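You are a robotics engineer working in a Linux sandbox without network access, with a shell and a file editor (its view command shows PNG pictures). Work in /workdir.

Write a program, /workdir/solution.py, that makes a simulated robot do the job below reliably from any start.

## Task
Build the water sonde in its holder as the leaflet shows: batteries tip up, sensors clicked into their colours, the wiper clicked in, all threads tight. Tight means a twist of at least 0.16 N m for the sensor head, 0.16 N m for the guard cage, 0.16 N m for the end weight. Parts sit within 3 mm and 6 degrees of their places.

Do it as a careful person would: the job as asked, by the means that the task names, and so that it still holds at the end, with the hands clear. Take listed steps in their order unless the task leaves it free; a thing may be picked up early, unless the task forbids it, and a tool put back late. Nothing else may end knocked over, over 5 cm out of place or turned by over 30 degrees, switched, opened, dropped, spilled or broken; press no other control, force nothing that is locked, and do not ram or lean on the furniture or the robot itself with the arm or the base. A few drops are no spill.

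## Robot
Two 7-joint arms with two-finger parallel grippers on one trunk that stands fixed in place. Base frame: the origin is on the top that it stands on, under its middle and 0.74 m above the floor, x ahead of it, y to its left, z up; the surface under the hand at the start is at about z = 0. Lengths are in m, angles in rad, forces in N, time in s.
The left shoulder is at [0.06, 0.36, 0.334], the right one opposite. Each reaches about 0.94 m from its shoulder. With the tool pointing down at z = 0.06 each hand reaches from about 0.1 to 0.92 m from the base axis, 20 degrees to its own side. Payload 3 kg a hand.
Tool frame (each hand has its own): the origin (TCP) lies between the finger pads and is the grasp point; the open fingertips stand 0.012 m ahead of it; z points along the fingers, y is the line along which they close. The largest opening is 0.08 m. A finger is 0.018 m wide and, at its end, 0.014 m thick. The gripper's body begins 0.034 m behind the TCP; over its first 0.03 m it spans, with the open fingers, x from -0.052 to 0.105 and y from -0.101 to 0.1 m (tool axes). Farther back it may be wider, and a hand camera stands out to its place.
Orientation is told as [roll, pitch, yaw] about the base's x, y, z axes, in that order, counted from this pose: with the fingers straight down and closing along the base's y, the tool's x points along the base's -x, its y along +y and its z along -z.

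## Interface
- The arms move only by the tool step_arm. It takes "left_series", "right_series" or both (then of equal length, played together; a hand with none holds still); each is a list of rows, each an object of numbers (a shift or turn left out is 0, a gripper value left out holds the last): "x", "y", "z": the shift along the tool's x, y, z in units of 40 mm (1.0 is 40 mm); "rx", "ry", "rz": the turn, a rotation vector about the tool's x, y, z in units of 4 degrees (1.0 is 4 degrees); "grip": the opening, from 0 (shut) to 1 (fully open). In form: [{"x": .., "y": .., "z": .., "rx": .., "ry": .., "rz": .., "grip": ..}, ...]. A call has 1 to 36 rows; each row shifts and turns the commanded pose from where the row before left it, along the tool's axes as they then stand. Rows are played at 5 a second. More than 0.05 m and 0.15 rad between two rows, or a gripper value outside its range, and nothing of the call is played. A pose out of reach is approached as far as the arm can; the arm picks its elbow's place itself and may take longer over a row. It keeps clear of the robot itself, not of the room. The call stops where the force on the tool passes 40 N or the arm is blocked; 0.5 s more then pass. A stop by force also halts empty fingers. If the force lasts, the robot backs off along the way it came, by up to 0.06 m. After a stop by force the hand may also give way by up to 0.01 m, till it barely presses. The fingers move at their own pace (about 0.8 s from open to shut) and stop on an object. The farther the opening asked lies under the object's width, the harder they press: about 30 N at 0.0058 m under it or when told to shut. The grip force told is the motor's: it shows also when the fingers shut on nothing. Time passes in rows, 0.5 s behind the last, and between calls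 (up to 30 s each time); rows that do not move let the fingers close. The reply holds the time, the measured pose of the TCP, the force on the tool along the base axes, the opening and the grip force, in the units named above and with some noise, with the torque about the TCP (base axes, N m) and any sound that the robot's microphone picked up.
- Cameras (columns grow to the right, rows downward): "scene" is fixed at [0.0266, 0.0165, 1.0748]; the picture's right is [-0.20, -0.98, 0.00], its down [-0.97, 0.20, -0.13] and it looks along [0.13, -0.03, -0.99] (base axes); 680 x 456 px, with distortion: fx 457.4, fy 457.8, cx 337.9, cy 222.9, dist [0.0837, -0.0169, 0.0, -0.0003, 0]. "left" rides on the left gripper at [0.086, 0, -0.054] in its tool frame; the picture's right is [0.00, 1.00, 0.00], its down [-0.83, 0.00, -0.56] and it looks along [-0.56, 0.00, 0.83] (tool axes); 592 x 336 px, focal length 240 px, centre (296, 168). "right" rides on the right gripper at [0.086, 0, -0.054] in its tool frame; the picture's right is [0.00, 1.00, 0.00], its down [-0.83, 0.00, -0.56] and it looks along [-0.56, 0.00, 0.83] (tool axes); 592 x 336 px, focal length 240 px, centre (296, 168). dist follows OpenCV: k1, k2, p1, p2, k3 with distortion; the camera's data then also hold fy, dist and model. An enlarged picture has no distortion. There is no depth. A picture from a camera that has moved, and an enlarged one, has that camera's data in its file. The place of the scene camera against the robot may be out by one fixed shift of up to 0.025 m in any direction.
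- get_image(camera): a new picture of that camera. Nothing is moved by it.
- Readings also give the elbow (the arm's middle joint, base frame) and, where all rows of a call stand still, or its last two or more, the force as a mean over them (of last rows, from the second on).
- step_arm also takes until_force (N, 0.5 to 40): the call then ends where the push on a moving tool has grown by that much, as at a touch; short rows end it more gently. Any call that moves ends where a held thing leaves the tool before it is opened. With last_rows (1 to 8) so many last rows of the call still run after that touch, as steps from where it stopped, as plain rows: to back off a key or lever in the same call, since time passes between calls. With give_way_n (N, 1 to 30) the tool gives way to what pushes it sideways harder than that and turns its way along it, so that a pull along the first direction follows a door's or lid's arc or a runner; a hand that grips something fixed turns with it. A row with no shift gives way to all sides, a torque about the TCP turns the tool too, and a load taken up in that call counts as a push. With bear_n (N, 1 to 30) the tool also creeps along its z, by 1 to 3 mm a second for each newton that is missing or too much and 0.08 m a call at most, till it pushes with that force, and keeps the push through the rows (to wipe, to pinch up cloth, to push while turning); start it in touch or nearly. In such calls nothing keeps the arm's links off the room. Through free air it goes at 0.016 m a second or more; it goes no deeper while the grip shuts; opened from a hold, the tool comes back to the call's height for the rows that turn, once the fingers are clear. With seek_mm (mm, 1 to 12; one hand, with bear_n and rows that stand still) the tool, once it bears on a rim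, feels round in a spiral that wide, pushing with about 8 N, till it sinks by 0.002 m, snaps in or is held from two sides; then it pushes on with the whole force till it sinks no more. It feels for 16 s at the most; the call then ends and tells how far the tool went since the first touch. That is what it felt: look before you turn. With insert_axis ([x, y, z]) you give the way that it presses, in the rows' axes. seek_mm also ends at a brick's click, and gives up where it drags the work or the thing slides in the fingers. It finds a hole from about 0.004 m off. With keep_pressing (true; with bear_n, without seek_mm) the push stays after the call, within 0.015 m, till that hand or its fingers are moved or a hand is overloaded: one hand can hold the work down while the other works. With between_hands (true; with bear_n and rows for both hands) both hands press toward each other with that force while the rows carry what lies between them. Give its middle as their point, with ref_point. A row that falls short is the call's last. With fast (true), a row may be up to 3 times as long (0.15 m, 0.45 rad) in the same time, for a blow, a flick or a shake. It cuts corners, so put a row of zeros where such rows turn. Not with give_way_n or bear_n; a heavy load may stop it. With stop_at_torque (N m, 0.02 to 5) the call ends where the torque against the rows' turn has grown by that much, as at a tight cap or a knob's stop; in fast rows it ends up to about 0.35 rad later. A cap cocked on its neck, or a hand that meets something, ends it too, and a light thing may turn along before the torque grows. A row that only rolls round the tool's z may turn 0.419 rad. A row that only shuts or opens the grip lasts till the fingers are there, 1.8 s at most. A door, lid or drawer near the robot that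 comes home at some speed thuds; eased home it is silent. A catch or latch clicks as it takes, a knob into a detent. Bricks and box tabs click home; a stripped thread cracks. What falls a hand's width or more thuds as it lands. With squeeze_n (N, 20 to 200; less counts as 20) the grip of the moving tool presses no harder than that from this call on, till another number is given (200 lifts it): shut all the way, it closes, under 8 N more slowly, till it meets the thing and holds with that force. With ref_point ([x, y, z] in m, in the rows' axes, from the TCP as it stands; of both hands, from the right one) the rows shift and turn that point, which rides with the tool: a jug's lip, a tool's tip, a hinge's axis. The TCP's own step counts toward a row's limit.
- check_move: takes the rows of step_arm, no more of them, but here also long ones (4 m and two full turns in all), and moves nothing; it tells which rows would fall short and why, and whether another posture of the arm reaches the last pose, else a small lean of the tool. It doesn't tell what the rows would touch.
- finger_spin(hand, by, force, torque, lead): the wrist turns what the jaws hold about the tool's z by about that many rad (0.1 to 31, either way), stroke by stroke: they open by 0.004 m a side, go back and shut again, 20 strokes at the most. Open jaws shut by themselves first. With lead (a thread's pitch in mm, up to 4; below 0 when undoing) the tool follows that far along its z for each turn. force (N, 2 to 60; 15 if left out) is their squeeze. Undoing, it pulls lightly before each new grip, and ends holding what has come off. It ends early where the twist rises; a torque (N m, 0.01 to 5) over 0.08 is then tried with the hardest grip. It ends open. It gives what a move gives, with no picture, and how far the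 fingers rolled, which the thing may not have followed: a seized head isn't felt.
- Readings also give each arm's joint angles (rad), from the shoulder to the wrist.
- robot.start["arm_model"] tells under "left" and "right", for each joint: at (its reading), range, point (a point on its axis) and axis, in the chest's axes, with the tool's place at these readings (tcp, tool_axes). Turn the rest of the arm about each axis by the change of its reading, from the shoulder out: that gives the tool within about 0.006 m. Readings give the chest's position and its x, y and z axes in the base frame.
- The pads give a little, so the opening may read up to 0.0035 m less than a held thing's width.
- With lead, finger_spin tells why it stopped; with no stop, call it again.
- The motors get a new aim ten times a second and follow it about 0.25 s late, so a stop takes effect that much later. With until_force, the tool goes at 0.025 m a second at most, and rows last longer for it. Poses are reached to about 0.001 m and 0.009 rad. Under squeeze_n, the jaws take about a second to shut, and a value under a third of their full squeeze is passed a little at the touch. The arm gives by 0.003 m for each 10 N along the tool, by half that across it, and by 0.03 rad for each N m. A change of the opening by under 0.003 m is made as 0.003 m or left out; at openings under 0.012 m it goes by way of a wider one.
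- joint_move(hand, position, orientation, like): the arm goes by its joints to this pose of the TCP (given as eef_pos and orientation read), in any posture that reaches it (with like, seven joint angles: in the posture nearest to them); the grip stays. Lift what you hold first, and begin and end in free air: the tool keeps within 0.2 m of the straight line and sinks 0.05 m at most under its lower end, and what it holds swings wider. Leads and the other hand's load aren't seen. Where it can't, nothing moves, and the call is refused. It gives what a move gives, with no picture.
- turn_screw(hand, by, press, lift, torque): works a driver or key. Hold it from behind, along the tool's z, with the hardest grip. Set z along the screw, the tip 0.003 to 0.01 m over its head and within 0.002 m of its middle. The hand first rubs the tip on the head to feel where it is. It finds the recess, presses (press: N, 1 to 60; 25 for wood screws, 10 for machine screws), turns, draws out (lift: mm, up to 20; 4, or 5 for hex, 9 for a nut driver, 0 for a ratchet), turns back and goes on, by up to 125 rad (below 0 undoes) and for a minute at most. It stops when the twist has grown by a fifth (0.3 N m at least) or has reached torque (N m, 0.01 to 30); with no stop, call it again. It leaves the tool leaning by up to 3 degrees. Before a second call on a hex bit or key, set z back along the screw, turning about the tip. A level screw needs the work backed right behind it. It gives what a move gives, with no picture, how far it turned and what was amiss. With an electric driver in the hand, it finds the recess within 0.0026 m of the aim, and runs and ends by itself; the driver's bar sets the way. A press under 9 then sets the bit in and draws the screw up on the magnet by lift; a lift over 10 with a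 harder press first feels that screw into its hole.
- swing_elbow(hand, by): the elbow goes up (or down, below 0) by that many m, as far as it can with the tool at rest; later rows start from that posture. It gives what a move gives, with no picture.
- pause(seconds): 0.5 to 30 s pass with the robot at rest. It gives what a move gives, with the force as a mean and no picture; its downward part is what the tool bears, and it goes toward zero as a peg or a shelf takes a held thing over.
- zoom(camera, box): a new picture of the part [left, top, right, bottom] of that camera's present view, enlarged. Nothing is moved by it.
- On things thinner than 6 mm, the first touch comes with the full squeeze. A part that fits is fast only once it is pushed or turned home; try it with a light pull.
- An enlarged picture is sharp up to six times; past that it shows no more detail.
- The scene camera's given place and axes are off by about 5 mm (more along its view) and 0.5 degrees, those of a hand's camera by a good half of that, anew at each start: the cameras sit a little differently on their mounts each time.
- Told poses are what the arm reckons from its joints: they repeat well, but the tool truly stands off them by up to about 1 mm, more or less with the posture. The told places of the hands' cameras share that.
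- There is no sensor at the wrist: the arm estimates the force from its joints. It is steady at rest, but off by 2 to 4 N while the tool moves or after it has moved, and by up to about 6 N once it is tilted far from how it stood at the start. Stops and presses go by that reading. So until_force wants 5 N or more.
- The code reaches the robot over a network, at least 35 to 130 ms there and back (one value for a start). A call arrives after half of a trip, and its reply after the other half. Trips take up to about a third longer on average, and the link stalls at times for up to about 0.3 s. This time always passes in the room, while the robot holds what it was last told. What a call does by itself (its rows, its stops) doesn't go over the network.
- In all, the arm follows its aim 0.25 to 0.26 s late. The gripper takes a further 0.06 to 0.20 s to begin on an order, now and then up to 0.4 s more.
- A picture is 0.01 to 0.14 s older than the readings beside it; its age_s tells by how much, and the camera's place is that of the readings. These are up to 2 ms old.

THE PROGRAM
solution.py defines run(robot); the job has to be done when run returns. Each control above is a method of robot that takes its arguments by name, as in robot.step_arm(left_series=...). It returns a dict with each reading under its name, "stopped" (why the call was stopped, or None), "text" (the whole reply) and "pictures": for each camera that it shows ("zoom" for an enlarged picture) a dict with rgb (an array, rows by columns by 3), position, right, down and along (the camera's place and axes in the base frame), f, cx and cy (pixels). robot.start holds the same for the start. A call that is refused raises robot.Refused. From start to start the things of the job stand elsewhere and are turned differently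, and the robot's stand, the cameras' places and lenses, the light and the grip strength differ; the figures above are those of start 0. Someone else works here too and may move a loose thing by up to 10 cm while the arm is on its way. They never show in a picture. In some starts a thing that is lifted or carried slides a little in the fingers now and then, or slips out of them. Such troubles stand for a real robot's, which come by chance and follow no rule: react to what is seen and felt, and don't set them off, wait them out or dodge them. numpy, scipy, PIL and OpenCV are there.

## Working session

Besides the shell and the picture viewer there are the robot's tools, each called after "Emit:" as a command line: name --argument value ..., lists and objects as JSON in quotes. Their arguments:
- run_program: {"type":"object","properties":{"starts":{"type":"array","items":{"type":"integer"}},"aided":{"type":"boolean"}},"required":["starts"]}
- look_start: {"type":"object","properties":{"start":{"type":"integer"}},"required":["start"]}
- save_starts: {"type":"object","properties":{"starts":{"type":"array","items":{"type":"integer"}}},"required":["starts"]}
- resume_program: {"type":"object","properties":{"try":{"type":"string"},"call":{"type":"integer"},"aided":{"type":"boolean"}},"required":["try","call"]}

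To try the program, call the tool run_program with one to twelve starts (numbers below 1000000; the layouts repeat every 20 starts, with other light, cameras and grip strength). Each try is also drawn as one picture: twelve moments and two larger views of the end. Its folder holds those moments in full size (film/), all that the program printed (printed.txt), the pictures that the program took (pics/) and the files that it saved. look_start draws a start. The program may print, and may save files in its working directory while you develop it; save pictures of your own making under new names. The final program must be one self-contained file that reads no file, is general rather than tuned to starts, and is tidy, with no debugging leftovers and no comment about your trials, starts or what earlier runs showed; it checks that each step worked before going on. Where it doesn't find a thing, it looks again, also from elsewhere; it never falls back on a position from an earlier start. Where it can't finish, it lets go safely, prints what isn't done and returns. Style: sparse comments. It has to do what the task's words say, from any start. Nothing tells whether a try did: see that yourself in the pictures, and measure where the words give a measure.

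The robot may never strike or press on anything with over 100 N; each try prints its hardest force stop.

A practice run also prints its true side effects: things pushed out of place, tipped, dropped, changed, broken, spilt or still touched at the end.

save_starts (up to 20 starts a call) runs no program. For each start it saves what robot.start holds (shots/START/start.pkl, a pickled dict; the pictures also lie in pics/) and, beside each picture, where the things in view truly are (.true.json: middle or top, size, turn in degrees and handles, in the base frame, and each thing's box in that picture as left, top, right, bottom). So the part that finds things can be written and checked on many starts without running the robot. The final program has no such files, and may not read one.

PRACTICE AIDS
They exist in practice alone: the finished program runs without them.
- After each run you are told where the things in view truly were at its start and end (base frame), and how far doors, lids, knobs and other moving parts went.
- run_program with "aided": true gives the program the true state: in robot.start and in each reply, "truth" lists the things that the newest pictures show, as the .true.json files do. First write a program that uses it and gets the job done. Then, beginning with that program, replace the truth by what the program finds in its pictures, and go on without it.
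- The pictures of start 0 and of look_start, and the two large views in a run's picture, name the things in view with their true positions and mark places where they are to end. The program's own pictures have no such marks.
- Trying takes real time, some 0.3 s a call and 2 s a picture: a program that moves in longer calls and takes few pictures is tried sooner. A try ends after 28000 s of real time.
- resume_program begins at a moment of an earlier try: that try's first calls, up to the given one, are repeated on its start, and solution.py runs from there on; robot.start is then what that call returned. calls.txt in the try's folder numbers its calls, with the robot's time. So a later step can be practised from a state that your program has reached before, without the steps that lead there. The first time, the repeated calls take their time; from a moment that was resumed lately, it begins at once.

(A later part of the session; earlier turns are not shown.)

```bash
cd /workdir && cat src/h_job.py
```

```text
# ---------------------------------------------------------------- the job

TOUCH, PRESS = 8, 28         # N
TWIST = 0.4                  # N m, with room for the error of its reading
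PITCH, TURNS = 0.002, 3      # of all three threads
PLAY = 0.0018                # how far from its seat's height a part may be felt
# Where a part's foot tries for its hole: mm along the tool's x and y, and degrees of turn.
PROBES = [(0, 0, 0), (0, 0, 0), (2, 0, 0), (-2, 0, 0), (0, 1.5, 0), (0, -1.5, 0)]
FAR_PROBES = PROBES + [(x, 0, 0) for x in (0, 4.5, -4.5)]
SQUARE_PROBES = PROBES[:2] + [(0, 0, yaw) for yaw in (2, -2, 4, -4)] + PROBES[2:]


def fit_held(views, kind, tool, grasped, wariness=1.0):
    """How a part sits between the fingers. That it has slid far since it was grasped is believed only on clear signs."""
    before, slack, rolls = tool @ grasped, [0.8 if kind.slim else 1.5, 0.3, 2.5, 0.4, 2, 0], (0,)
    if not by_top(grasped):
        slack, rolls = [2.5, 1, 2, 3 * (kind.period > 0), 3, 1], (0, 0.19, -0.19) if kind is WIPER else (0,)
    elif kind is WIPER:
        slack = [0, 0, 2.5, 0, 0, 0]     # its rod mirrors the mat, so a lean does not show from above
    fits = []
    for roll, slide, tilt in itertools.product(rolls, (0, 0.004, 0.008), (0, 0.08, -0.08, 0.16, -0.16) if slack[4] else (0,)):
        guess = (before @ upright(0 * Z, roll)).moved(-slide * Z).turned(turn(tool.r[:, 1] * tilt), tool.p)
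        pose, share, _ = fit_edges(views, kind, guess, slack, frame=tool)
        doubt = 6 * abs(pose.p[2] - before.p[2]) + 0.35 * angle(pose.axis, before.axis)
        if slide or tilt:
            doubt += (0.16 if kind.slim else 0.1) + (share < 0.55)
        fits.append((share - wariness * doubt, pose))
    return tool.inverse() @ max(fits, key=lambda fit: fit[0])[1]


def read_rings(view, pose):
    """The sensor head's pose with the turn that its coloured rings show."""
    rings = [(hole + circle(16) * 6.5 + Z * RINGS) * MM for hole in SENSOR_HOLES]
    fits = []
    for turned in (pose @ upright(0 * Z, yaw) for yaw in np.arange(90) * np.pi / 45):
        fits.append((np.mean([view.odds[LOOKS[colour]][view.cells(turned(ring))] for colour, ring in zip(SENSOR_COLOURS, rings)]), turned))
    score, pose = max(fits, key=lambda fit: fit[0])
    if score < 0.3 * 255:
        raise Trouble("the colours of the sensor head are not clear")
    return pose


class Job(Planner):
    def find_holder(self, rounds):
        self.survey([self.world.leaflet, self.world.holder], rounds)
        if self.world.leaflet.pose is None or self.world.holder.pose is None:
            raise Trouble("the holder and the leaflet were not both found")
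        for arm in self.arms:
            self.park(self.other(arm))
            self.calibrate(arm)

    def prepare(self):
        for arm in self.arms:
            arm.go(arm.pose.moved(Z * max(0.42 - arm.pose.p[2], 0.01)), 0.04)
        try:
            self.find_holder(1)
        except Trouble as trouble:
            print(f"Trying again: {trouble}.")
            self.find_holder(3)
        self.survey([thing for thing in self.world.things if thing is not self.world.holder])

    def approach(self, way):
        """Brings an arm to the start of a way."""
        arm = way.arm
        if self.other(arm).part is None:
            self.park(self.other(arm))
        self.travel(arm, way.q)
        arm.way = way
        if arm.part is None:
            arm.open(way.opening)
        return arm

    @staticmethod
    def leave(arm):
        """Takes the hand back out the way it came in."""
        out = unit(arm.way.start.p - arm.way.end.p)
        if (left := (arm.way.start.p - arm.pose.p) @ out) > 0.002:
            arm.move(arm.aim.moved(out * left), 0.012)
        arm.way = None

    def look(self, arm, points, but=()):
        view = arm.look(points)
        view.screens += [(t.kind.bodies, t.pose) for t in self.world.placed(but) if norm(t.middle - points.mean(0)) < 0.2]
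        return view

    # ---- picking up

    def locate(self, arm, part):
        """Measures a loose part under the hand."""
        view = self.look(arm, np.vstack([part.skin[::9] + NEARBY * side for side in circle(4)]), [part])
        if (pose := self.world.measure(view, part)) is None:
            arm.dead_ends.append((arm.q, 0.12))
            part.lose(upset=part.lost_at is not None)
            raise Trouble(f"the {part.name} is not where it was")
        part.pose = pose

    def seize(self, arm, part, way):
        """Goes in to a grasp and shuts the fingers on the part."""
        arm.go(way.end.moved(unit(way.start.p - way.end.p) * norm(arm.way.start.p - arm.way.end.p)))
        arm.way, start = way, arm.q
        arm.move(way.end, 0.005, until_force=TOUCH)
        if norm(arm.pose.p - way.end.p) > 0.003:
            arm.dead_ends.append((start, 0.12))
            raise Trouble(f"something is in the way to the {part.name}")
        arm.close()
        only_moved = not (by_top(way.hold) or takings(part.kind, way.hold))
        if not -0.004 < arm.width - held_width(part.kind, way.hold) < (0.012 if only_moved else 0.002):
            if part.hold is None:
                part.lose(upset=True)
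            raise Trouble(f"the fingers missed the {part.name}")

    def fetch(self, part, any_hold=False):
        """Picks the part up. Returns the arm."""
        for _ in range(3):
            way, style = self.plan_pick(part, any_hold)
            arm = self.approach(way)
            if part.seat is None:
                self.locate(arm, part)
            near = [new for new in grasps(part.kind, part.pose, *style) if norm(new.end.p - way.end.p) < 0.012
                    and norm(rotvec(new.end.r.T @ way.end.r)) < 0.14 and new.hold.axis @ way.hold.axis > 0.9]
            near.sort(key=lambda new: norm(new.hold.p - way.hold.p) + norm(new.start.p - new.end.p - way.start.p + way.end.p))
            if near and self.obstacles(arm, but=[part]).follow(arm.q[None], [near[0].poses], near[0].opening)[1][0] > 0:
                self.seize(arm, part, near[0])
                arm.part, part.hold, part.seat, part.misfit = part, near[0].hold, None, False
                part.pose = arm.pose @ part.hold
                self.leave(arm)
                return arm
        if part.seat is None:
            part.lose()
        raise Trouble(f"the {part.name} keeps moving")

    def put_down(self, way):
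        arm = self.approach(way)
        arm.move(way.end.moved(-0.004 * Z), 0.003, until_force=TOUCH - 2)
        part = arm.disown()
        part.upset |= part.pose.axis[2] > 0.7 and not self.world.usual(part.kind, part.pose)
        arm.open(way.opening)
        self.leave(arm)

    def set_aside(self, part):
        try:
            self.put_down(self.plan_detour(self.fetch(part, True), part))
        except Trouble:
            self.withdraw()
            self.empty_hands()

    def make_room(self, crowded):
        """Moves parts away from the holder while that is still easier than it will be."""
        for part, later in list(crowded.items()):
            if part in self.world.loose() and self.pick_cost(part, True) + 1 < later:
                del crowded[part]
                self.set_aside(part)

    def clear_round(self, part):
        """Moves the part's nearest neighbour away. With none to move, the part is to be looked for anew."""
        for other in sorted(self.world.loose(), key=lambda other: norm(other.middle - part.middle)):
            if other is not part and norm(other.middle - part.middle) < 0.14 and self.pick_cost(other, True) < np.inf:
                return self.set_aside(other)
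        if part.seat is None:
            part.lose()

    def ready(self, part):
        """Gets the part into a hand in such a way that it can go in. Returns the way in."""
        for _ in range(4):
            if part.hold is None:
                self.fetch(part)
            arm = next(arm for arm in self.arms if arm.part is part)
            if way := self.plan_entry(arm, part, part.hold):
                return way
            if takings(part.kind, part.hold):
                self.hand_over(arm, part)
            else:
                self.put_down(self.plan_detour(arm, part))
        raise Trouble(f"the {part.name} cannot be brought to its place")

    def hand_over(self, giver, part):
        q, way = self.plan_handover(giver, part)
        self.park(way.arm)
        self.travel(giver, q)
        taker = self.approach(way)
        skin = giver.pose(giver.load)
        views = [taker.look(skin), giver.look(skin)]
        for view, arm in zip(views, (giver, taker)):
            view.screens.append((hand_solids(arm.width), arm.pose))
        before = giver.pose @ part.hold
        part.hold = fit_held(views, part.kind, giver.pose, part.hold)
        change = giver.pose @ part.hold @ before.inverse()
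        self.seize(taker, part, replace(way, start=change @ way.start, end=change @ way.end))
        giver.disown()
        taker.part, part.hold = part, way.hold
        giver.way = Way(giver.aim.moved(-0.06 * giver.aim.axis), giver.aim, giver.width + 0.014)
        giver.open(giver.way.opening)
        self.leave(giver)
        taker.way = None
        self.park(giver)

    # ---- putting in

    def gauge(self, arm, part, grasped, stuck=False):
        """Measures the held part and what it goes onto in one picture."""
        carrier = part.carrier
        view = self.look(arm, np.vstack([arm.pose(arm.load), carrier.skin[::3]]), [carrier])
        view.screens.append((carrier.kind.bodies, carrier.pose))
        part.hold = fit_held([view], part.kind, arm.pose, grasped, 0.35 if part.kind.slim and stuck != part.upset else 1.0)
        view.screens[-1] = (part.kind.bodies, arm.pose @ part.hold)
        pose, share, _ = fit_edges([view], carrier.kind, carrier.pose, [1.5, 1.5, 0, 0, 0, 2 * (carrier.kind.period > 0)])
        if share > 0.3:
            self.world.shift(carrier, pose)

    def lower(self, arm, part, way):
        """Feels for the seat with the held part. Returns whether it went in."""
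        carrier, threaded = part.carrier, part.joint == "thread"
        mouth = carrier.kind.length - way.seat.p[2]
        early = (way.end @ way.hold).p[2] - (carrier.pose @ way.seat).p[2]
        entered = PITCH * TURNS + 0.003 if threaded else mouth - 0.004

        def tool(height, outward=0.0, yaw=0.0):
            place = way.seat.moved(Z * height + outward * unit(way.seat.p * [1, 1, 0])) @ upright(0 * Z, np.radians(yaw))
            return carrier.pose @ place @ part.hold.inverse()

        def height():
            return carrier.pose.local(arm.pose(part.hold.p))[2] - way.seat.p[2]

        self.gauge(arm, part, way.hold)
        arm.go(tool(height(), 0.003))
        if arm.move(tool(mouth + 0.005, 0.003), 0.005, until_force=TOUCH)["stopped"] and height() > mouth + 0.012:
            return False
        for tries, (x, y, yaw) in enumerate(PROBES if threaded else FAR_PROBES if part.kind.slim else SQUARE_PROBES):
            if x == y == yaw == 0:
                self.gauge(arm, part, way.hold, tries > 1)
            aside = arm.pose.r @ [x, y, 0] * MM
            over = tool(max(height(), mouth + 0.004), yaw=yaw).moved(aside)
            arm.move(over)
            arm.settle(over)
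            arm.move(tool(early - 0.002, yaw=yaw).moved(aside), 0.0025, until_force=TOUCH)
            if height() < entered:
                return True
            arm.move(arm.aim.moved(Z * 0.005))
        return False

    def insert(self, part, way):
        """Lowers the held part into its seat and lets go of it."""
        arm = self.approach(way)
        if not self.lower(arm, part, way):
            part.hold = way.hold
            raise Trouble(f"the {part.name} does not go in")
        arm.disown().seat, part.turned = way.seat, False
        arm.open(way.opening)
        self.leave(arm)

    def touch_top(self, part):
        """Feels for a seated part's top with the fingertips and presses it home. Returns how much too high it stays."""
        way = self.plan_touch(part)
        arm = self.approach(way)
        felt = arm.move(way.end.moved(-0.007 * Z), 0.0015, until_force=TOUCH)["stopped"]
        high = arm.pose.p[2] - way.end.p[2]
        if felt and (part.joint == "click" and high < 0.007 or part.joint == "push" and high > PLAY):
            arm.move(Pose(np.append(arm.aim.p[:2], way.end.p[2] - 0.012), arm.aim.r), 0.0012, until_force=PRESS)
            high = arm.pose.p[2] - way.end.p[2]
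        self.leave(arm)
        if not felt:
            part.lose(upset=True)
            raise Trouble(f"the {part.name} is not in its seat")
        part.pose = (part.carrier.pose @ part.seat).moved(Z * high * (high > PLAY))
        return high

    def strokes(self, part, total, squeeze, **options):
        """Turns a part on its thread in long strokes. Returns the arm, open round it, and its room to roll either way."""
        sense, left, stops = np.sign(total), abs(total), 0
        way, sweep = self.plan_strokes(part, sense)
        arm = self.approach(way)
        arm.move(way.end, 0.005, until_force=TOUCH)
        if norm(arm.pose.p - way.end.p) > 0.003:
            part.lose(upset=True)
            raise Trouble(f"the {part.name} sits askew")
        first, part.turned = arm.q[6], True
        while left > 0.1 and stops < 3:
            arm.roll(-sense * abs(arm.q[6] - first))
            arm.settle(Pose(way.end.p, arm.aim.r))
            arm.close(squeeze)
            if arm.width < part.kind.width(0, part.kind.length) - 0.01:
                part.lose(upset=True)
                raise Trouble(f"the {part.name} is not on its thread")
            arm.move(arm.aim.moved(-0.0015 * sense * Z))
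            stops += bool(arm.roll(sense * min(left, sweep), **options)["stopped"])
            left -= max(abs(arm.q[6] - first), 0.1)
            arm.open(way.opening)
        arm.roll(sense * (sweep / 2 - abs(arm.q[6] - first)))
        arm.settle(Pose(way.end.p, arm.aim.r))
        return arm, sweep / 2

    def screw(self, part):
        """Runs a part down its thread, then tightens it till it withstands the full twist."""
        if part.kind is CAGE and not part.turned and self.touch_top(part) < PITCH * TURNS / 2:
            part.pose, part.misfit = part.pose @ Pose(Z * CAGE.length, DOWN), True
            raise Trouble("the guard cage has its plain end down")
        arm, room = self.strokes(part, 2 * np.pi * TURNS - 1.2, 20, stop_at_torque=TWIST)
        middle, stops = arm.aim, 0
        for _ in range(int(12 / min(room, 1.0))):
            reply = arm.spin(min(room, 1.0), force=30, torque=TWIST, lead=PITCH / MM)
            stops = stops + 1 if "torque asked" in (reply["stopped"] or "") else 0
            if stops > 2 or stops and reply["fingers rolled"] < 0.15:
                self.leave(arm)
                return
            arm.move(middle)
        part.misfit = True
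        raise Trouble(f"the {part.name} does not get tight")

    def unscrew(self, part):
        self.leave(self.strokes(part, -2 * np.pi * TURNS - 1.5, 40)[0])
        part.turned = False
        self.touch_top(part)

    def look_at(self, part, pose):
        """A close view of a place in the sonde where the part would have this pose."""
        arm, top = min(self.arms, key=self.parked), pose(Z * part.kind.length)
        self.park(self.other(arm))
        if not self.visit(arm, [viewpoint(top, yaw, top[2] + 0.09) for yaw in YAWS[::3]]):
            raise Trouble(f"the {part.name} cannot be looked at")
        return self.look(arm, np.vstack([pose(part.kind.skin) + 0.005 * side for side in circle(4)]), [part])

    def inspect_head(self):
        head = self.world.head
        view = self.look_at(head, head.pose)
        head.pose = fit_edges([view], HEAD, read_rings(view, head.pose), [1.5, 1.5, 0, 0, 0, 4])[0]
        head.seat = head.carrier.pose.inverse() @ head.pose

    def find_on_thread(self, part):
        """Looks whether a threaded part that was lost at the sonde rests on top of it. If askew, it is to be lifted off."""
        seat = Pose(part.seats[0] * MM)
        home = part.carrier.pose @ seat.moved(Z * PITCH * TURNS)
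        if part.joint == "thread" and part.lost_at is not None and norm((part.lost_at - home.p)[:2]) < 0.03:
            view = self.look_at(part, home)
            fits = [fit_edges([view], part.kind, home.moved(shift), [4, 4, 4, 6, 6, 0], reach=4) for shift in [0 * Z, *circle(6) * 0.006]]
            pose, share, _ = max(fits, key=lambda fit: fit[1])
            if share > 0.5:
                part.pose, part.seat = pose, seat
                part.misfit = norm((pose.p - home.p)[:2]) > 0.002 or angle(pose.axis, Z) > 0.06
                part.turned &= not part.misfit

    def fit(self, part):
        """Takes a part from where it is to its place, and checks it there."""
        if part.misfit and part.turned:
            self.unscrew(part)
        if part.seat is None or part.misfit:
            self.insert(part, self.ready(part))
        if part.joint == "thread":
            self.screw(part)
        if (high := self.touch_top(part)) > PLAY:
            part.misfit = True
            raise Trouble(f"the {part.name} stands {high / MM:.0f} mm too high")
        if part.kind is HEAD:
            self.inspect_head()
        part.built = True

    def build(self, part):
        """Fits one part, starting again from wherever a mishap leaves it."""
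        searches = tries_in_hand = 0
        for _ in range(10):
            try:
                if part.pose is None:
                    self.find_on_thread(part)
                if part.pose is None:
                    searches += 1
                    self.search(part, searches)
                return self.fit(part)
            except Trouble as trouble:
                print(f"Trying again: {trouble}.")
                self.withdraw()
                if isinstance(trouble, Slipped):
                    self.world.expect_in_seat(part)
                if isinstance(trouble, HemmedIn):
                    self.clear_round(part)
                tries_in_hand = (tries_in_hand + 1) * (part.hold is not None)
                if tries_in_hand > (1 if part.kind.slim and part.kind is not WIPER else 0):
                    self.empty_hands()
        raise Trouble(f"the {part.name} could not be fitted")

    def assemble(self):
        crowded = self.crowded()
        for step in self.world.steps:
            while left := [part for part in step if not part.built]:
                handy = (part for part in left if len(left) == 1 or part.pose is None or self.pick_cost(part) < DETOUR)
                part = next(handy, left[0])
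                crowded.pop(part, None)
                self.make_room(crowded)
                self.build(part)

    def withdraw(self):
        for arm in sorted(self.arms, key=lambda arm: arm.part is not None):
            for _ in range(2):
                with suppress(Trouble):
                    if arm.way is not None and arm.part is None:
                        arm.open(max(arm.way.opening, arm.width))
                    if arm.way is not None:
                        self.leave(arm)

    def empty_hands(self):
        for arm in self.arms:
            if arm.part is not None:
                with suppress(Trouble):
                    for way in self.rests(arm, arm.part)[:1]:
                        self.put_down(way)
        self.withdraw()

    def finish(self):
        self.empty_hands()
        for arm in self.arms:
            with suppress(Trouble):
                self.park(arm)


def run(robot):
    job = Job(robot)
    try:
        job.prepare()
        job.assemble()
    except Trouble as trouble:
        print(f"Stopped: {trouble}.")
    job.finish()
    missing = [part.name for part in job.world.parts if not part.built]
    print("Not done: " + ", ".join(missing) + "." if missing else "The sonde is built.")
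```

```bash
cd /workdir && cat src/e_world.py src/f_bench.py
```

```text
# ---------------------------------------------------------------- the things on the table

TABLE_MIDDLE, TABLE_HALF = np.array([0.42, 0.0]), np.array([0.41, 0.68])
FOUND, SURE = 0.5, 0.62
NEARBY = 0.025


@dataclass(eq=False)
class Thing:
    name: str
    kind: Kind
    carrier: "Thing" = None  # what it is built onto
    seats: tuple = ()        # its possible places in the carrier's frame, in mm
    joint: str = "push"      # or "click" or "thread"
    pose: Pose = None        # None while it is not found
    hold: Pose = None        # its pose in the tool's frame while a hand has it
    seat: Pose = None        # the seat that it was put in
    lost_at: np.ndarray = None
    upset: bool = False      # it may have fallen over
    misfit: bool = False     # it is in its seat, but has to come out again
    turned: bool = False     # its thread has been worked on since it was put in
    built: bool = False

    def lose(self, upset=False):
        self.lost_at, self.upset = self.middle, self.upset or upset
        self.pose, self.seat, self.misfit = None, None, False

    @property
    def offsets(self):
        """How far from its axis the TCP may hold it, so that the fingers miss its neighbours in the sonde."""
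        return (0.003, -0.003) if norm(self.seats[0][:2]) > 0 else (0.0,)

    @property
    def middle(self):
        return self.pose(self.kind.middle)

    @property
    def skin(self):
        return self.pose(self.kind.skin)


def spins(kind, period):
    count = max(1, int(np.ceil(period * kind.size / (2 * kind.step))))
    return [turn(Z * period * k / count) for k in range(count)]


def standing(kind, floor=0.0, end=1):
    r = np.eye(3) if end > 0 else turn(X * np.pi)
    return [Pose(Z * (floor + (end < 0) * kind.length), spin @ r) for spin in spins(kind, kind.period)]


def lying(kind, floor=0.0):
    if not kind.lying:
        return []
    low, high = np.array(kind.lying) * MM
    r = turn(X * np.arccos((high - low) / kind.length))
    return [Pose(Z * (floor + low), spin @ r) for spin in spins(kind, 2 * np.pi)]


def cued(view, kind, places, height):
    """The places round which the kind's cue colour shows."""
    cue = np.uint8(view.odds[LOOKS[kind.cue]].reshape(view.hidden.shape) > 128) & (1 - view.hidden)
    apart = cv2.distanceTransform(1 - cv2.morphologyEx(cue, cv2.MORPH_OPEN, np.ones((3, 3), np.uint8)), cv2.DIST_L2, 3)
    spots = places * [1, 1, 0] + Z * height
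    depth = view.eye.local(spots)[:, 2]
    return places[(apart.ravel()[view.cells(spots)[:, 0]] * depth / view.f < 0.7 * kind.size) & (depth > 0.03)
                  & (abs(view.project(spots) - view.size / 2) < view.size / 2).all(1)]


def find_leaflet(views):
    """The leaflet's face, by the line that it draws on the mat with its foot and its flanks."""
    front = np.outer(np.linspace(-0.2, 0.2, 20), Y)
    flanks = np.array([[0, y, z] for y in (-0.21, 0.21) for z in np.linspace(0.01, 0.1, 8)]) @ LEAFLET_LEAN.T
    rim, outward = np.vstack([front, flanks]), np.vstack([np.tile(-X, (20, 1)), np.sign(flanks) * Y * 2])
    mats = [np.where(view.hidden.ravel(), np.nan, view.odds[LOOKS["mat"]] / np.float32(255)) for view in views]
    pose, score = upright(np.append(TABLE_MIDDLE, 0)), 0.0
    for reach, step, yaws in ((0.55, 0.014, np.arange(-0.36, 0.37, 0.06)), (0.024, 0.004, np.arange(-0.06, 0.061, 0.015))):
        places, fits = grid_round(pose.p, reach, step), []
        for r in (turn(Z * yaw) @ pose.r for yaw in yaws):
            steps = [mat[view.cells(places, (rim + step * outward) @ r.T)] - mat[view.cells(places, (rim - step * outward) @ r.T)]
                     for view, mat in zip(views, mats)]
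            scores = np.nan_to_num(np.fmax.reduce(steps)).mean(1)
            fits.append((scores.max(), Pose(places[scores.argmax()], r)))
        score, pose = max(fits, key=lambda fit: fit[0])
    return score, Pose(pose.p, pose.r @ LEAFLET_LEAN)


class World:
    """What is known of the table."""

    def __init__(self):
        self.leaflet, self.holder = Thing("leaflet", LEAFLET), Thing("holder", HOLDER)
        self.blocks, self.capsule_home = [Thing("block", BLOCKS[1]) for _ in range(2)], None
        self.housing = Thing("battery housing", HOUSING, self.holder, [8 * Z])
        self.capsule = Thing("drying capsule", CAPSULE, self.housing, [40 * Z])
        self.batteries = [Thing("battery", BATTERY, self.housing, CELL_HOLES + 40 * Z) for _ in CELL_HOLES]
        self.head = Thing("sensor head", HEAD, self.housing, [62.4 * Z], "thread")
        self.sensors = [Thing(colour + " sensor", kind, self.head, [hole + 46.9 * Z], "click")
                        for colour, kind, hole in zip(SENSOR_COLOURS, SENSORS, SENSOR_HOLES)]
        self.wiper = Thing("wiper", WIPER, self.head, [46.9 * Z], "click")
        self.cage = Thing("guard cage", CAGE, self.head, [46.6 * Z], "thread")
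        self.weight = Thing("end weight", WEIGHT, self.cage, [90.8 * Z], "thread")
        self.steps = [[self.housing], [self.capsule], self.batteries, [self.head], self.sensors, [self.wiper], [self.cage], [self.weight]]
        self.parts = sum(self.steps, [])
        self.things = [self.leaflet, self.holder, *self.blocks, self.head, self.housing, self.cage, self.weight,
                       self.capsule, *self.sensors, *self.batteries, self.wiper]

    def placed(self, but=()):
        return [t for t in self.things if t.pose is not None and t.hold is None and t not in but]

    def sonde(self):
        return [self.holder] + [part for part in self.parts if part.seat is not None]

    def loose(self):
        """The parts that rest on the bare table."""
        return [part for part in self.placed(self.sonde()) if part in self.parts and not self.block_under(part.middle)]

    def free_seats(self, part):
        taken = [other.seat.p for other in self.sonde() if other.kind is part.kind and other is not part]
        return [seat * MM for seat in part.seats if all(norm(seat * MM - p) > MM for p in taken)]

    def expect_in_seat(self, part):
        """A part that was lost right over a seat is taken to be in it, which is felt for next."""
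        for point in self.free_seats(part):
            if part.pose is None and norm((part.carrier.pose(point) - part.lost_at)[:2]) < 0.008:
                part.seat, part.turned = Pose(point), False
                part.pose = part.carrier.pose @ Pose([*point[:2], part.carrier.kind.length])

    def shift(self, thing, pose):
        """Corrects a thing's pose, and those of all that is built onto it."""
        change, thing.pose = pose @ thing.pose.inverse(), pose
        for part in self.sonde():
            if part.carrier is thing:
                self.shift(part, change @ part.pose)

    @contextmanager
    def at_turn_of(self, part):
        """Within this, things stand as they will when it is the part's turn."""
        earlier = [(other, other.pose) for other in self.parts[:self.parts.index(part)] if other.seat is None]
        for other, _ in earlier:
            other.seat = Pose(self.free_seats(other)[0])
            other.pose = other.carrier.pose @ other.seat
        try:
            yield
        finally:
            for other, pose in earlier:
                other.seat, other.pose = None, pose

    def block_under(self, point):
        return next((b for b in self.blocks if b.pose is not None and self.covers(b, point[None])[0]), None)

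    @staticmethod
    def covers(support, places):
        return (abs(support.pose.local(places))[:, :2] < support.kind.bodies[0].half[:2]).all(1)

    def hide(self, view, things):
        for thing in things:
            if thing not in self.blocks:
                view.hide(thing.skin[::2], 0.002)

    def find(self, view, thing, middle, reach, anyhow=True):
        """Fits (score, pose) of a thing within reach of a point, the best first: resting as it usually does, or anyhow."""
        kind = thing.kind
        places = grid_round(middle * [1, 1, 0], reach, kind.step)
        places = places[(abs(places[:, :2] - TABLE_MIDDLE) < TABLE_HALF).all(1)]
        rests = []
        for block in (b for b in self.blocks if b.pose is not None and b is not thing):
            over, top = self.covers(block, places), block.kind.length
            if kind is CAPSULE or kind in SENSORS and block.kind is not BLOCKS[0]:
                rests.append((standing(kind, HOLE_FLOOR), places[over], top))
            if kind.lying and kind.size < 0.06:
                rests.append((lying(kind, top), places[over], top))
            places = places[~over]
        rests += [(standing(kind, 0.0, end), places, -1) for end in kind.stands] + [(lying(kind), places, -1)]
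        alike = reach > 0.05 and kind in (WIPER, CAGE, WEIGHT)
        bare = view.without([b.skin for b in self.blocks if b.pose is not None]) if alike else view
        fits = [(0.0, None)]
        for poses, places, cut in rests:
            if poses and len(places) and (anyhow or self.usual(kind, poses[0])):
                seen = bare if cut < 0 else view
                places = cued(seen, kind, places, poses[0](kind.middle)[2]) if reach > NEARBY else places
                fits += search(seen, kind, poses, places, kind.step, cut) if len(places) else []
        return sorted(fits, key=lambda fit: -fit[0])

    @staticmethod
    def usual(kind, pose):
        if kind in (WIPER, CAGE):
            return abs(pose.axis[2]) < 0.5 and pose.p[2] < (kind.lying[0] + 1) * MM
        return pose.axis[2] > 0.5 and (pose.p[2] > HOLE_FLOOR / 2) == (kind is CAPSULE or kind in SENSORS)

    def best(self, views, thing, middle=None, reach=0.7, anyhow=True):
        """The best fit (score, pose) in any of the views. The usual rests come first unless the thing was upset."""
        if thing is self.leaflet:
            return find_leaflet(views)
        for every in [True] if thing.upset else [False, True][:1 + anyhow]:
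            score, pose = max((self.find(view, thing, view.eye.p if middle is None else middle, reach, every)[0] for view in views),
                              key=lambda fit: fit[0])
            if score > SURE:
                break
        return score, pose

    def measure(self, view, part):
        """The pose of a loose part near its last place in a close view, or None unless both colours and edges show it."""
        kind, found, fits = part.kind, self.find(view, part, part.middle, NEARBY), [(0.0, 0.0, None)]
        for score, guess in (fit for fit in found[:6] if fit[0] > max(FOUND, found[0][0] - 0.2)):
            lean = 4 * (part.upset and guess.axis[2] > 0.7 and guess.p[2] > HOLE_FLOOR / 2)
            slack = [2, 2, 0, lean, lean, 5 * (kind.period > 0 or abs(guess.axis[2]) < 0.7)]
            trust = 0.5 * score + 0.1 * (self.usual(kind, guess) and not part.upset)
            for yaw, reach in itertools.product(np.arange(0, 90, 15) if kind is HOUSING else [0], (3, 6)):
                pose, share, _ = fit_edges([view], kind, guess @ upright(0 * Z, np.radians(yaw)), slack, reach=reach)
                fits.append((share + trust, share, pose))
        _, share, pose = max(fits, key=lambda fit: fit[0])
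        return pose if share > (0.3 if kind is WIPER else 0.45) else None

    def spot(self, views, things):
        """Looks over whole views for these things. Returns those that are missing or in doubt."""
        for thing in things:
            thing.pose = None
        views, doubtful = [view.without([]) for view in views], []
        for view in views:
            self.hide(view, self.placed())
        for anyhow, least in ((False, SURE), (True, FOUND)):
            for thing in (t for t in self.things if t in things and t.pose is None):
                score, pose = self.best(views, thing, anyhow=anyhow)
                if anyhow and (score < SURE or not thing.upset):
                    doubtful.append(thing)
                if score > least:
                    thing.pose = pose
                    for view in views:
                        self.hide(view, [thing])
                    self.tell_blocks_apart()
        return doubtful

    def tell_blocks_apart(self):
        """The lower block is the one that the capsule was first seen in."""
        if self.capsule_home is None and self.capsule.pose is not None and self.block_under(self.capsule.middle):
            self.capsule_home = self.capsule.middle
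        for block in self.blocks:
            if self.capsule_home is not None and block.pose is not None:
                block.kind = BLOCKS[norm(block.pose.p - self.capsule_home) > 0.17]

    def points(self, but=()):
        """Points on all that stands on the table, on the shelf room behind the leaflet and on the wall."""
        if self.leaflet.pose is None:
            return Box((400, -600, 0), (900, 600, 280), "any").skin(0.03)
        foot = upright(self.leaflet.pose.p, self.leaflet.pose.yaw)
        back = foot(Pose([0.193, 0, 0], LEAFLET_LEAN.T)(LEAFLET.skin[::4]))
        behind = skin_of([Box((130, -700, 0), (240, 700, 140), "any"), Box((240, -900, 0), (240, 900, 900), "any")], 0.03)
        return np.vstack([back, behind + X * foot.p[0]] + [thing.skin for thing in self.placed(but)])


# ---------------------------------------------------------------- moving about and looking

PARK = np.array([-2.1, -0.35, 0.0, 2.05, 0.0, 1.44, -0.8])
POST_SKIN = skin_of(POST, 0.01)
# Places of a hand's camera for a view of the table: x, y toward the hand's own side, z, and the hand's yaw.
LOOKOUTS = [(0.3, 0.27, 0.65, 0.0), (0.45, 0.05, 0.55, np.pi), (0.35, 0.52, 0.55, 0.0), (0.45, 0.35, 0.55, np.pi / 2)]
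TILES = [(left, top, left + 240, top + 136) for left in (58, 294) for top in (0, 132)]


def viewpoint(point, yaw, height):
    """A pose with the fingers down at that height, from which the hand's camera has the point well in view."""
    pose = from_above([point[0], point[1], height], yaw)
    return pose.moved(pose.r[:, 0] * (0.53 * (height + 0.054 - point[2]) - 0.086))


def fit_mount(world, views):
    """The holder's pose, and the error that these views of it share."""
    fits = [(view, *world.find(view, world.holder, world.holder.middle, 0.03)[0]) for view in views]
    fits = [(view, pose) for view, score, pose in fits if score > FOUND]
    if len(fits) < 3:
        raise Trouble("the holder was not seen from enough sides")
    rates = np.vstack([np.hstack([np.eye(2), -view.eye.r[:2]]) for view, _ in fits])
    solution = np.linalg.lstsq(rates, np.hstack([pose.p[:2] for _, pose in fits]), rcond=0.05)[0]
    guess, eyes, results = Pose(np.append(solution[:2], 0), fits[0][1].r), [view.eye for view in views], []
    for deeper in (0, 0.006, -0.006):
        shift = Pose(solution[2:] - deeper * Z @ eyes[0].r)
        for view, eye in zip(views, eyes):
            view.eye = eye @ shift
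        pose, share, mount = fit_edges(views, HOLDER, guess, [3, 3, 0, 0, 0, 3], reach=4, mount_slack=[4] * 3 + [0.6] * 3)
        results.append((share, pose, shift @ mount))
    share, pose, mount = max(results, key=lambda result: result[0])
    if share < 0.5:
        raise Trouble("the views of the holder disagree")
    return pose, mount


class Bench:
    """The two arms at the table."""

    def __init__(self, robot):
        self.link, self.world = Link(robot), World()
        self.arms = self.link.arms

    def other(self, arm):
        return self.arms[1 - self.arms.index(arm)]

    def obstacles(self, arm, other_q=None, but=(), other_opening=None):
        other = self.other(arm).skin(other_q, other_opening)
        return Obstacles(arm.chain, np.vstack([POST_SKIN, other, self.world.points(but)]))

    def travel(self, arm, q):
        """Takes the arm to a posture, round whatever is in the way."""
        blocked = []
        while len(blocked) < 3 and (way := self.obstacles(arm).route(arm.q, q, arm.width, arm.load, blocked)):
            try:
                for step in way:
                    arm.swing_to(step)
                self.link.call("pause", seconds=0.5)
                return
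            except Blocked as block:
                blocked.append(block.posture)
        arm.dead_ends.append((q, [0.3] * 4 + [np.inf] * 3))
        raise Trouble(f"the {arm.name} arm finds no way")

    @staticmethod
    def parked(arm):
        return norm(arm.pose.p - arm.chain.pose(PARK).p) < 0.03

    def park(self, arm):
        if not self.parked(arm):
            self.travel(arm, PARK)

    def visit(self, arm, poses):
        """Goes to the handiest of these poses in free air. Returns whether one could be reached."""
        q, _ = arm.chain.postures(poses)
        if len(q):
            q = q[self.obstacles(arm).slack(q, arm.width, arm.load) > 0.015]
        if len(q):
            self.travel(arm, q[(arm.chain.strain(q) + 0.2 * abs(q - arm.q).max(1)).argmin()])
        return len(q) > 0

    def overview(self, arm, lookout):
        """A view of the table from a lookout, or None."""
        x, y, z, yaw = lookout
        eye = np.array([x, y * np.sign(arm.chain.shoulder[1]), z])
        axes = [from_above(eye, yaw + aside).r @ turn(Y * np.radians(20)) for aside in (0.0, 0.15, -0.15)]
        if not self.visit(arm, [Pose(eye - r @ self.link.mounts[arm.name].p, r) for r in axes]):
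            return None
        view = table_view([arm.zoom(box) for box in TILES])
        view.tint = arm.tint = view.own_tint() if arm.tint is None else arm.tint
        for solid in POST[:3]:
            view.hide(solid.skin(1.0))
        for each in self.arms:
            view.hide(ARM_BASE[0].skin(1.0) + each.chain.shoulder * [1, 1, 0])
        return view

    def calibrate(self, arm):
        """Finds how the hand's camera sits on its mount, from views of the holder on all sides."""
        holder, views = self.world.holder, []
        for yaw, height in ((-np.pi, 0.24), (-np.pi, 0.14), (-np.pi / 2, 0.14), (0, 0.14), (0, 0.24), (np.pi / 2, 0.24)):
            if self.visit(arm, [viewpoint(holder.middle, yaw + aside, height) for aside in (0, 0.3, -0.3)]):
                views.append(arm.look(holder.skin))
                views[-1].screens += [(t.kind.bodies, t.pose) for t in self.world.placed([holder])]
        holder.pose, mount = fit_mount(self.world, views)
        arm.mount = arm.mount @ mount

    def survey(self, things, rounds=1):
        """Looks over the table for these things, from at least so many lookouts and from more while one is in doubt."""
        views = []
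        for number, lookout in enumerate(LOOKOUTS, 1):
            for arm in self.arms:
                with suppress(Trouble):
                    if self.world.leaflet.pose is not None:
                        self.park(self.other(arm))
                    views += filter(None, [self.overview(arm, lookout)])
            if views and number >= min(rounds, len(LOOKOUTS)):
                things = self.world.spot(views, things)
                if not things or number > 1 and all(thing.pose is not None for thing in things):
                    return

    def search(self, part, rounds):
        """Finds a part that is not where it was: near that place, then anywhere. Every other round it trusts no near find."""
        world = self.world
        for yaw in (0, np.pi / 2) if part.lost_at is not None and rounds % 2 else ():
            arm = self.arms[int(part.lost_at[1] < 0)]
            self.park(self.other(arm))
            middle = part.lost_at * [1, 1, 0]
            if self.visit(arm, [viewpoint(middle, yaw + aside, 0.33) for aside in (0, 0.5, -0.5, np.pi)]):
                view = arm.look(middle + circle(8) * 0.15)
                view.hide(POST[0].skin(1.0))
                world.hide(view, world.placed())
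                score, pose = world.best([view], part, middle, 0.14)
                if score > SURE:
                    part.pose = pose
                    return
        self.survey(world.blocks + [other for other in world.parts if other.seat is None], rounds)
        if part.pose is None:
            raise Trouble(f"the {part.name} is nowhere to be seen")
```

```bash
cd /workdir && cat src/g_plan.py
```

```text
# ---------------------------------------------------------------- planning grasps

RISE, WIDE = 0.095, 0.007    # the lift after a grasp, and the farthest that a part is held off its axis
CROWDED, DETOUR = 1.8, 3.0   # costs of a hard grasp, and of one after which the part has to be put down again
YAWS = np.arange(24) * np.pi / 12
ORIGIN = Pose(np.zeros(3))
# Leans of the tool about its x and y, and its skew to a lying rod, in degrees; from the plainest grasps to the last resorts.
LEANS = [sorted({(a * x, b * y, c * skew) for x, y, skew in tier for a, b, c in itertools.product((1, -1), repeat=3)})
         for tier in ([(0, 0, 0)], [(0, 12, 0)], [(0, 22, 0), (15, 0, 0)], [(0, 32, 0), (15, 15, 0), (25, 0, 0), (0, 0, 25)],
                      [(0, 42, 0), (25, 15, 0), (20, 30, 0), (0, 0, 50), (0, 22, 35)],
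                      [(0, 58, 0), (15, 42, 0), (32, 32, 0), (35, 0, 0), (15, 30, 50), (0, 45, 55)])]


class HemmedIn(Trouble):
    """There is no room for a grasp."""


@dataclass
class Way:
    """A straight move of a tool from free air to where it works."""
    start: Pose
    end: Pose
    opening: float
    cost: float = 0.0
    hold: Pose = None
    seat: Pose = None
    arm: Arm = None
    q: np.ndarray = None     # the posture at the start

    @property
    def poses(self):
        return [self.start.moved((self.end.p - self.start.p) * t) for t in np.linspace(0, 1, 5)]


def clear_of(points, ways, back=0.0):
    """The ways on which the hand keeps clear of these points at their end, or so far before it."""
    if not ways:
        return []
    p = np.array([way.end.p + back * unit(way.start.p - way.end.p) for way in ways])
    return list(itertools.compress(ways, hand_slack(p, np.array([way.end.r for way in ways]), ways[0].opening, points) > 0))


def passable(arm, obstacles, ways, load=None):
    """The ways that the arm can take, with their postures, the best first."""
    if not (ways := clear_of(obstacles.points, ways)):
        return []
    q, index = arm.chain.postures([way.start for way in ways])
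    last, slack = obstacles.follow(q, [ways[k].poses for k in index], ways[0].opening, load)
    costs = np.maximum(arm.chain.strain(q), arm.chain.strain(last)) + 0.03 * abs(q - arm.q).max(1)
    costs += 60 * np.maximum(0.012 - slack, 0) + sum(2.0 * (abs(q - dead) < reach).all(1) for dead, reach in arm.dead_ends)
    found = [replace(ways[k], arm=arm, q=q[i], cost=ways[k].cost + costs[i]) for i, k in enumerate(index) if slack[i] > 0]
    return sorted(found, key=lambda way: way.cost)


def held_width(kind, hold):
    """The part's width between the pads; 0 if they would barely meet it."""
    if abs(hold.axis[1]) > 0.9:
        return kind.length * (kind.length < OPEN - 0.002)
    heights = np.arange(0, kind.length, MM / 2)
    x, _, z = hold(np.outer(heights, Z)).T
    between = heights[(abs(x) < 0.0075) & (z > -0.008) & (z < 0.0095)]
    return kind.width(between[2], between[-3]) if len(between) > 5 else 0.0


def by_top(hold):
    return hold.axis[2] < -0.73 and abs(hold.axis[1]) < 0.1


def grasps(kind, pose, offset=0.0, lean=(0, 0, 0), gap=0.02):
    """Ways down to a resting part: to its upper end if it stands, else to its side or, with an offset, to both its ends.

    A rod that is taken at a skew swings into line as the fingers shut.
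    """
    stands, bearing = abs(pose.axis[2]) > 0.7, np.arctan2(pose.axis[1], pose.axis[0])
    lean, skew = lean[:2], np.radians(lean[2])
    if (lean[0] or skew) and (stands or offset) or skew and not kind.slim:
        return []
    if stands:
        at = kind.grip if pose.axis[2] > 0 else min(kind.sides[0] * MM, 0.02)
        count = 2 if kind is WIPER else 24 if norm(lean) < 40 else 48
        spots = [(pose, at, pose.yaw + 2 * np.pi * k / count, 0.0) for k in range(count)]
    elif offset:
        spots = [(pose, kind.length / 2, bearing + about, 0.0) for about in (-np.pi / 2, np.pi / 2)]
    else:
        ends = [(pose, bearing)] + [(pose @ Pose(Z * kind.length, DOWN), bearing + np.pi)] * (kind is CAGE)
        spots = [(end.turned(turn(Z * skew), end(Z * side * MM)), side * MM, yaw + skew + about, 0.1 * about + 0.05 * k + abs(skew))
                 for end, yaw in ends for k, side in enumerate(kind.sides) for about in (0, np.pi)]
    skin, leaning = pose(kind.skin), Pose(X * offset, turn(np.radians([*lean, 0])))
    floor, rise, clear = max(skin[:, 2].min(), 0.0) + 0.0012, max(RISE, np.ptp(skin[:, 2]) + 0.02), []
    spare = gap + 0.026 * np.tan(abs(skew))
    # A leaning hand may come in aslant. It has to where its fingers would else hide the part from its camera.
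    slants = [0.0] if floor > 0.004 or norm(lean) < 20 else [0.06] + [0.0] * (lean[1] < 30)
    for shallow in (0.0, 0.004, 0.008):
        ways = []
        for end, at, yaw, cost in spots:
            tool = from_above(end(Z * at), yaw) @ leaning
            low = tool(skin_of(hand_solids(min(kind.width(at, at) + spare, OPEN))[:2], 1.0))[:, 2].min()
            tool = tool.moved(-max((floor - low) / -tool.axis[2], shallow) * tool.axis)
            hold = tool.inverse() @ end
            if stands:
                hold = hold.turned(swing(hold.axis, hold.axis * [1, 0, 1]), 0 * Z)
            if not kind.period and abs(hold.axis[1]) < 0.9:
                across = unit(np.cross(Y, hold.axis))
                hold.r = np.array([across, np.cross(hold.axis, across), hold.axis]).T
            if width := held_width(kind, hold):
                cost += 0.015 * norm(lean) + 25 * max(0.02 - gap, 0) + 50 * shallow * bool(clear) + 0.5 * (abs(offset) == WIDE)
                ways += [Way(tool.moved(Z * (rise - 0.6 * slant) - slant * tool.axis), tool, min(width + spare, OPEN), cost + slant, hold)
                         for slant in slants]
        clear += clear_of(skin, clear_of(skin, ways), 0.015)
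        if clear and norm(lean) < 30:
            break
    return clear


def takings(kind, hold, offset=0.0):
    """Ways for a second hand to the top of a part that the first has by this hold, in the part's frame."""
    ways = [replace(way, start=way.end.moved(0.055 * Z)) for way in grasps(kind, ORIGIN, offset, gap=0.026)]
    return clear_of(hold.local(skin_of(hand_solids(held_width(kind, hold) + 0.012), 0.008)), ways)


class Planner(Bench):
    def plan_pick(self, part, any_hold=False):
        """The best way to pick the part up, and the style of that grasp."""
        rooms = [(arm, self.obstacles(arm, PARK, [part])) for arm in self.arms]
        offsets = part.offsets if part.pose.axis[2] > 0.7 and not any_hold else (0.0,)
        plans = []
        for shifts, leans, gap in itertools.product((offsets, (WIDE, -WIDE)), LEANS, (0.02, 0.009)):
            for (arm, obstacles), offset, lean in itertools.product(rooms, shifts, leans):
                for way in passable(arm, obstacles, grasps(part.kind, part.pose, offset, lean, gap))[:6]:
                    sequel = 0.0 if any_hold else self.sequel(arm, part, way.hold)
                    plans.append((replace(way, cost=way.cost + sequel), (offset, lean, gap)))
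                    if sequel < DETOUR:
                        break
            if any(way.cost < (0.6 if any_hold else 1.1) for way, _ in plans):
                break
        if all(way.cost == np.inf for way, _ in plans):
            raise HemmedIn(f"no hand can get at the {part.name}")
        return min(plans, key=lambda plan: plan[0].cost)

    def sequel(self, arm, part, hold):
        """The cost of what follows a grasp: putting the part in, handing it over, or moving it to take it anew."""
        if entry := self.plan_entry(arm, part, hold):
            return entry.cost
        if takings(part.kind, hold):
            return 0.5
        return DETOUR if part.seat is None and self.world.block_under(part.middle) is None else np.inf

    def pick_cost(self, part, any_hold=False):
        with suppress(Trouble):
            return self.plan_pick(part, any_hold)[0].cost
        return np.inf

    def plan_entry(self, arm, part, hold):
        """The best way to put a part that is held like this into a seat, or None. A cell may be let go early."""
        if not by_top(hold):
            return None
        kind, carrier = part.kind, part.carrier.pose
        obstacles = self.obstacles(arm, PARK, [part])
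        top = max(thing.skin[:, 2].max() for thing in self.world.sonde() if thing is not part)
        yaws = np.arange(0, 6, kind.period) if kind in (HOUSING, WIPER) else YAWS
        for early in (0.0, 0.008, 0.017) if kind in (BATTERY, CAPSULE) else (0.0,):
            ways = []
            for point, yaw in itertools.product(self.world.free_seats(part), yaws):
                seat = upright(point, yaw)
                end = carrier @ seat @ hold.inverse()
                camera_outside = end.r[:, 0] @ carrier.r @ unit(point * [1, 1, 0])
                ways.append(Way(end.moved(Z * max(top + 0.018 - carrier(point)[2], 0.045)), end.moved(Z * early),
                                held_width(kind, hold) + 0.007, 50 * early - 0.2 * camera_outside, hold, seat))
            for way in passable(arm, obstacles, ways):
                return way
        return None

    def plan_touch(self, part):
        """A way for the fingertips onto the top of a seated part."""
        kind, carrier = part.kind, part.carrier.pose
        home = carrier @ part.seat
        spot = home(Z * (kind.length + 0.012)) + 0.004 * carrier.r @ unit(part.seat.p * [1, 1, 0])
        rise, opening = part.pose.p[2] - home.p[2] + 0.014, 0.0 if kind.slim else 0.04
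        ways = [Way(from_above(spot + Z * rise, yaw), from_above(spot, yaw), opening) for yaw in carrier.yaw + YAWS]
        for arm in sorted(self.arms, key=self.parked):
            for way in passable(arm, self.obstacles(arm, PARK, [part] + [part.carrier] * (kind is WEIGHT)), ways):
                return way
        raise Trouble(f"no hand can get at the seated {part.name}")

    def plan_strokes(self, part, sense):
        """A way onto a part that rests on its thread, and the angle through which the wrist is free to roll there."""
        point, plans = (part.carrier.pose @ part.seat)(Z * (part.kind.grip + 0.0015)), []
        opening = part.kind.width(0, part.kind.length) + 0.014
        for arm in self.arms:
            chain, obstacles = arm.chain, self.obstacles(arm, PARK, [part])
            rolls = spaced(chain.low[6] + 0.2, chain.high[6] - 0.2, 0.12)
            for q in chain.postures([from_above(point, 0.0)])[0]:
                rolls = rolls[::int(sense * np.sign((rolls[1] - rolls[0]) * chain.forward(q)[3][0, 6] @ -Z))]
                turned = np.column_stack([np.tile(q[:6], (len(rolls), 1)), rolls])
                free = obstacles.slack(turned, opening) > 0
                run = max((list(run) for ok, run in itertools.groupby(range(len(rolls)), free.__getitem__) if ok), key=len, default=[])
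                if len(run) > 4:
                    end = chain.pose(turned[run[0]])
                    start = end.moved(Z * 0.05)
                    above, sound = chain.solve([start], turned[run[0]])
                    sweep = abs(rolls[run[-1]] - rolls[run[0]])
                    if sound[0] and obstacles.slack(above, opening)[0] > 0:
                        cost = chain.strain(turned[len(rolls) // 2]) + 0.1 * abs(above[0, :6] - arm.q[:6]).max() + 3 / sweep
                        plans.append((Way(start, end, opening, cost, arm=arm, q=above[0]), sweep))
        if not plans:
            raise Trouble(f"no hand has room to turn the {part.name}")
        return min(plans, key=lambda plan: plan[0].cost)

    def plan_handover(self, giver, part):
        """The giver's posture for a handover in free air, and the taker's way."""
        taker, kind = self.other(giver), part.kind
        options = [ways for offset in part.offsets if (ways := takings(kind, part.hold, offset))]
        options = [(entry.cost, ways) for ways in options if (entry := self.plan_entry(taker, part, ways[0].hold))]
        if not options:
            raise Trouble(f"the {taker.name} hand cannot take over the {part.name}")
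        ways, side = min(options, key=lambda option: option[0])[1], np.sign(taker.chain.shoulder[1])
        axes = [turn(Z * bearing) @ turn(X * -side * tilt) for tilt in (0.5, 0.9, 1.3, 1.6) for bearing in (0, 0.6, -0.6)]
        poses = [Pose(np.array(middle) - r @ kind.middle, r @ turn(Z * roll)) for r in axes for roll in YAWS[::3]
                 for middle in itertools.product((0.28, 0.4), (-0.22, 0.0, 0.22), (0.18, 0.26, 0.36))]
        poses = [pose for pose in poses if (pose.r @ part.hold.r.T)[:, 2] @ (side * Y - Z) > 0.5]
        q, index = giver.chain.postures([pose @ part.hold.inverse() for pose in poses])
        costs = giver.chain.strain(q) + np.array([2 * poses[k].p[2] + 0.3 * angle(poses[k].axis, Z) for k in index])
        room, plans, tried = self.obstacles(giver, PARK), [], set()
        for i in np.argsort(costs):
            pose, tool = poses[index[i]], giver.chain.pose(q[i])
            if index[i] in tried or room.slack(q[i][None], giver.width + 0.012, giver.load, 0.09)[0] < 0.015:
                continue
            tried.add(index[i])
            placed = [replace(way, start=pose @ way.start, end=pose @ way.end) for way in ways[::1 + len(ways) // 12]]
            for way in passable(taker, self.obstacles(taker, q[i]), placed)[:1]:
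                taken = self.obstacles(giver, taker.chain.solve([way.end], way.q)[0][0], other_opening=held_width(kind, way.hold))
                out = Way(tool, tool.moved(-0.06 * tool.axis), giver.width + 0.012)
                if taken.follow(q[i][None], [out.poses], out.opening)[1][0] > 0:
                    plans.append((costs[i] + way.cost, q[i], way))
            if len(plans) > 5 or len(tried) > 60:
                break
        if not plans:
            raise Trouble(f"the hands find no room to pass the {part.name}")
        return min(plans, key=lambda plan: plan[0])[1:]

    def rests(self, arm, part):
        """Ways to put the held part down on a roomy part of the table: upright if held by its top, else as it rested."""
        obstacles, ways = self.obstacles(arm, PARK), []
        axes = swing(part.hold.axis, Z) if by_top(part.hold) else part.pose.r @ part.hold.r.T
        solid = np.vstack([part.hold(part.kind.skin), skin_of(hand_solids(arm.width), 1.0)])
        spots = np.array(list(itertools.product(spaced(0.24, 0.56, 0.04), spaced(-0.45, 0.45, 0.05), [0.02])))
        shoulders = np.min([np.linalg.norm((spots - each.chain.shoulder)[:, :2], axis=1) for each in self.arms], 0)
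        rooms = np.minimum(obstacles.all.query(spots)[0], 0.11) - 0.6 * np.maximum(0.35 - shoulders, 0)
        for k, yaw in itertools.product(np.argsort(-rooms)[:16], YAWS[::3]):
            r = turn(Z * yaw) @ axes
            end = Pose((spots[k] - r @ arm.load.mean(0)) * [1, 1, 0] - Z * (solid @ r[2]).min(), r)
            ways.append(Way(end.moved(Z * RISE), end.moved(Z * MM), min(arm.width + 0.014, OPEN), -10 * rooms[k]))
        return passable(arm, obstacles, ways, arm.load)

    def plan_detour(self, arm, part):
        """A way to put the held part down where a good hold can be had when its turn comes."""
        plans = []
        for way in self.rests(arm, part)[:80:8]:
            with self.world.at_turn_of(part):
                plans.append((self.pick_cost(replace(part, pose=way.end.moved(-Z * MM) @ part.hold, hold=None)), way))
            if plans[-1][0] < 1.1:
                break
        if all(cost >= DETOUR for cost, _ in plans):
            raise Trouble(f"there is no better place for the {part.name}")
        return min(plans, key=lambda plan: plan[0])[1]

    def crowded(self):
        """The parts beside the holder that will be hard to get at once the sonde stands there, with that cost."""
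        world, costs = self.world, {}
        for part in world.loose():
            if part is not world.housing and norm(part.middle - world.holder.middle) < 0.2:
                with world.at_turn_of(part):
                    costs[part] = self.pick_cost(part)
                    for side in circle(4) * 0.004 if 0.8 < costs[part] <= CROWDED else ():
                        pose, part.pose = part.pose, part.pose.moved(side)
                        costs[part], part.pose = max(costs[part], self.pick_cost(part)), pose
        return {part: cost for part, cost in costs.items() if cost > CROWDED}
```

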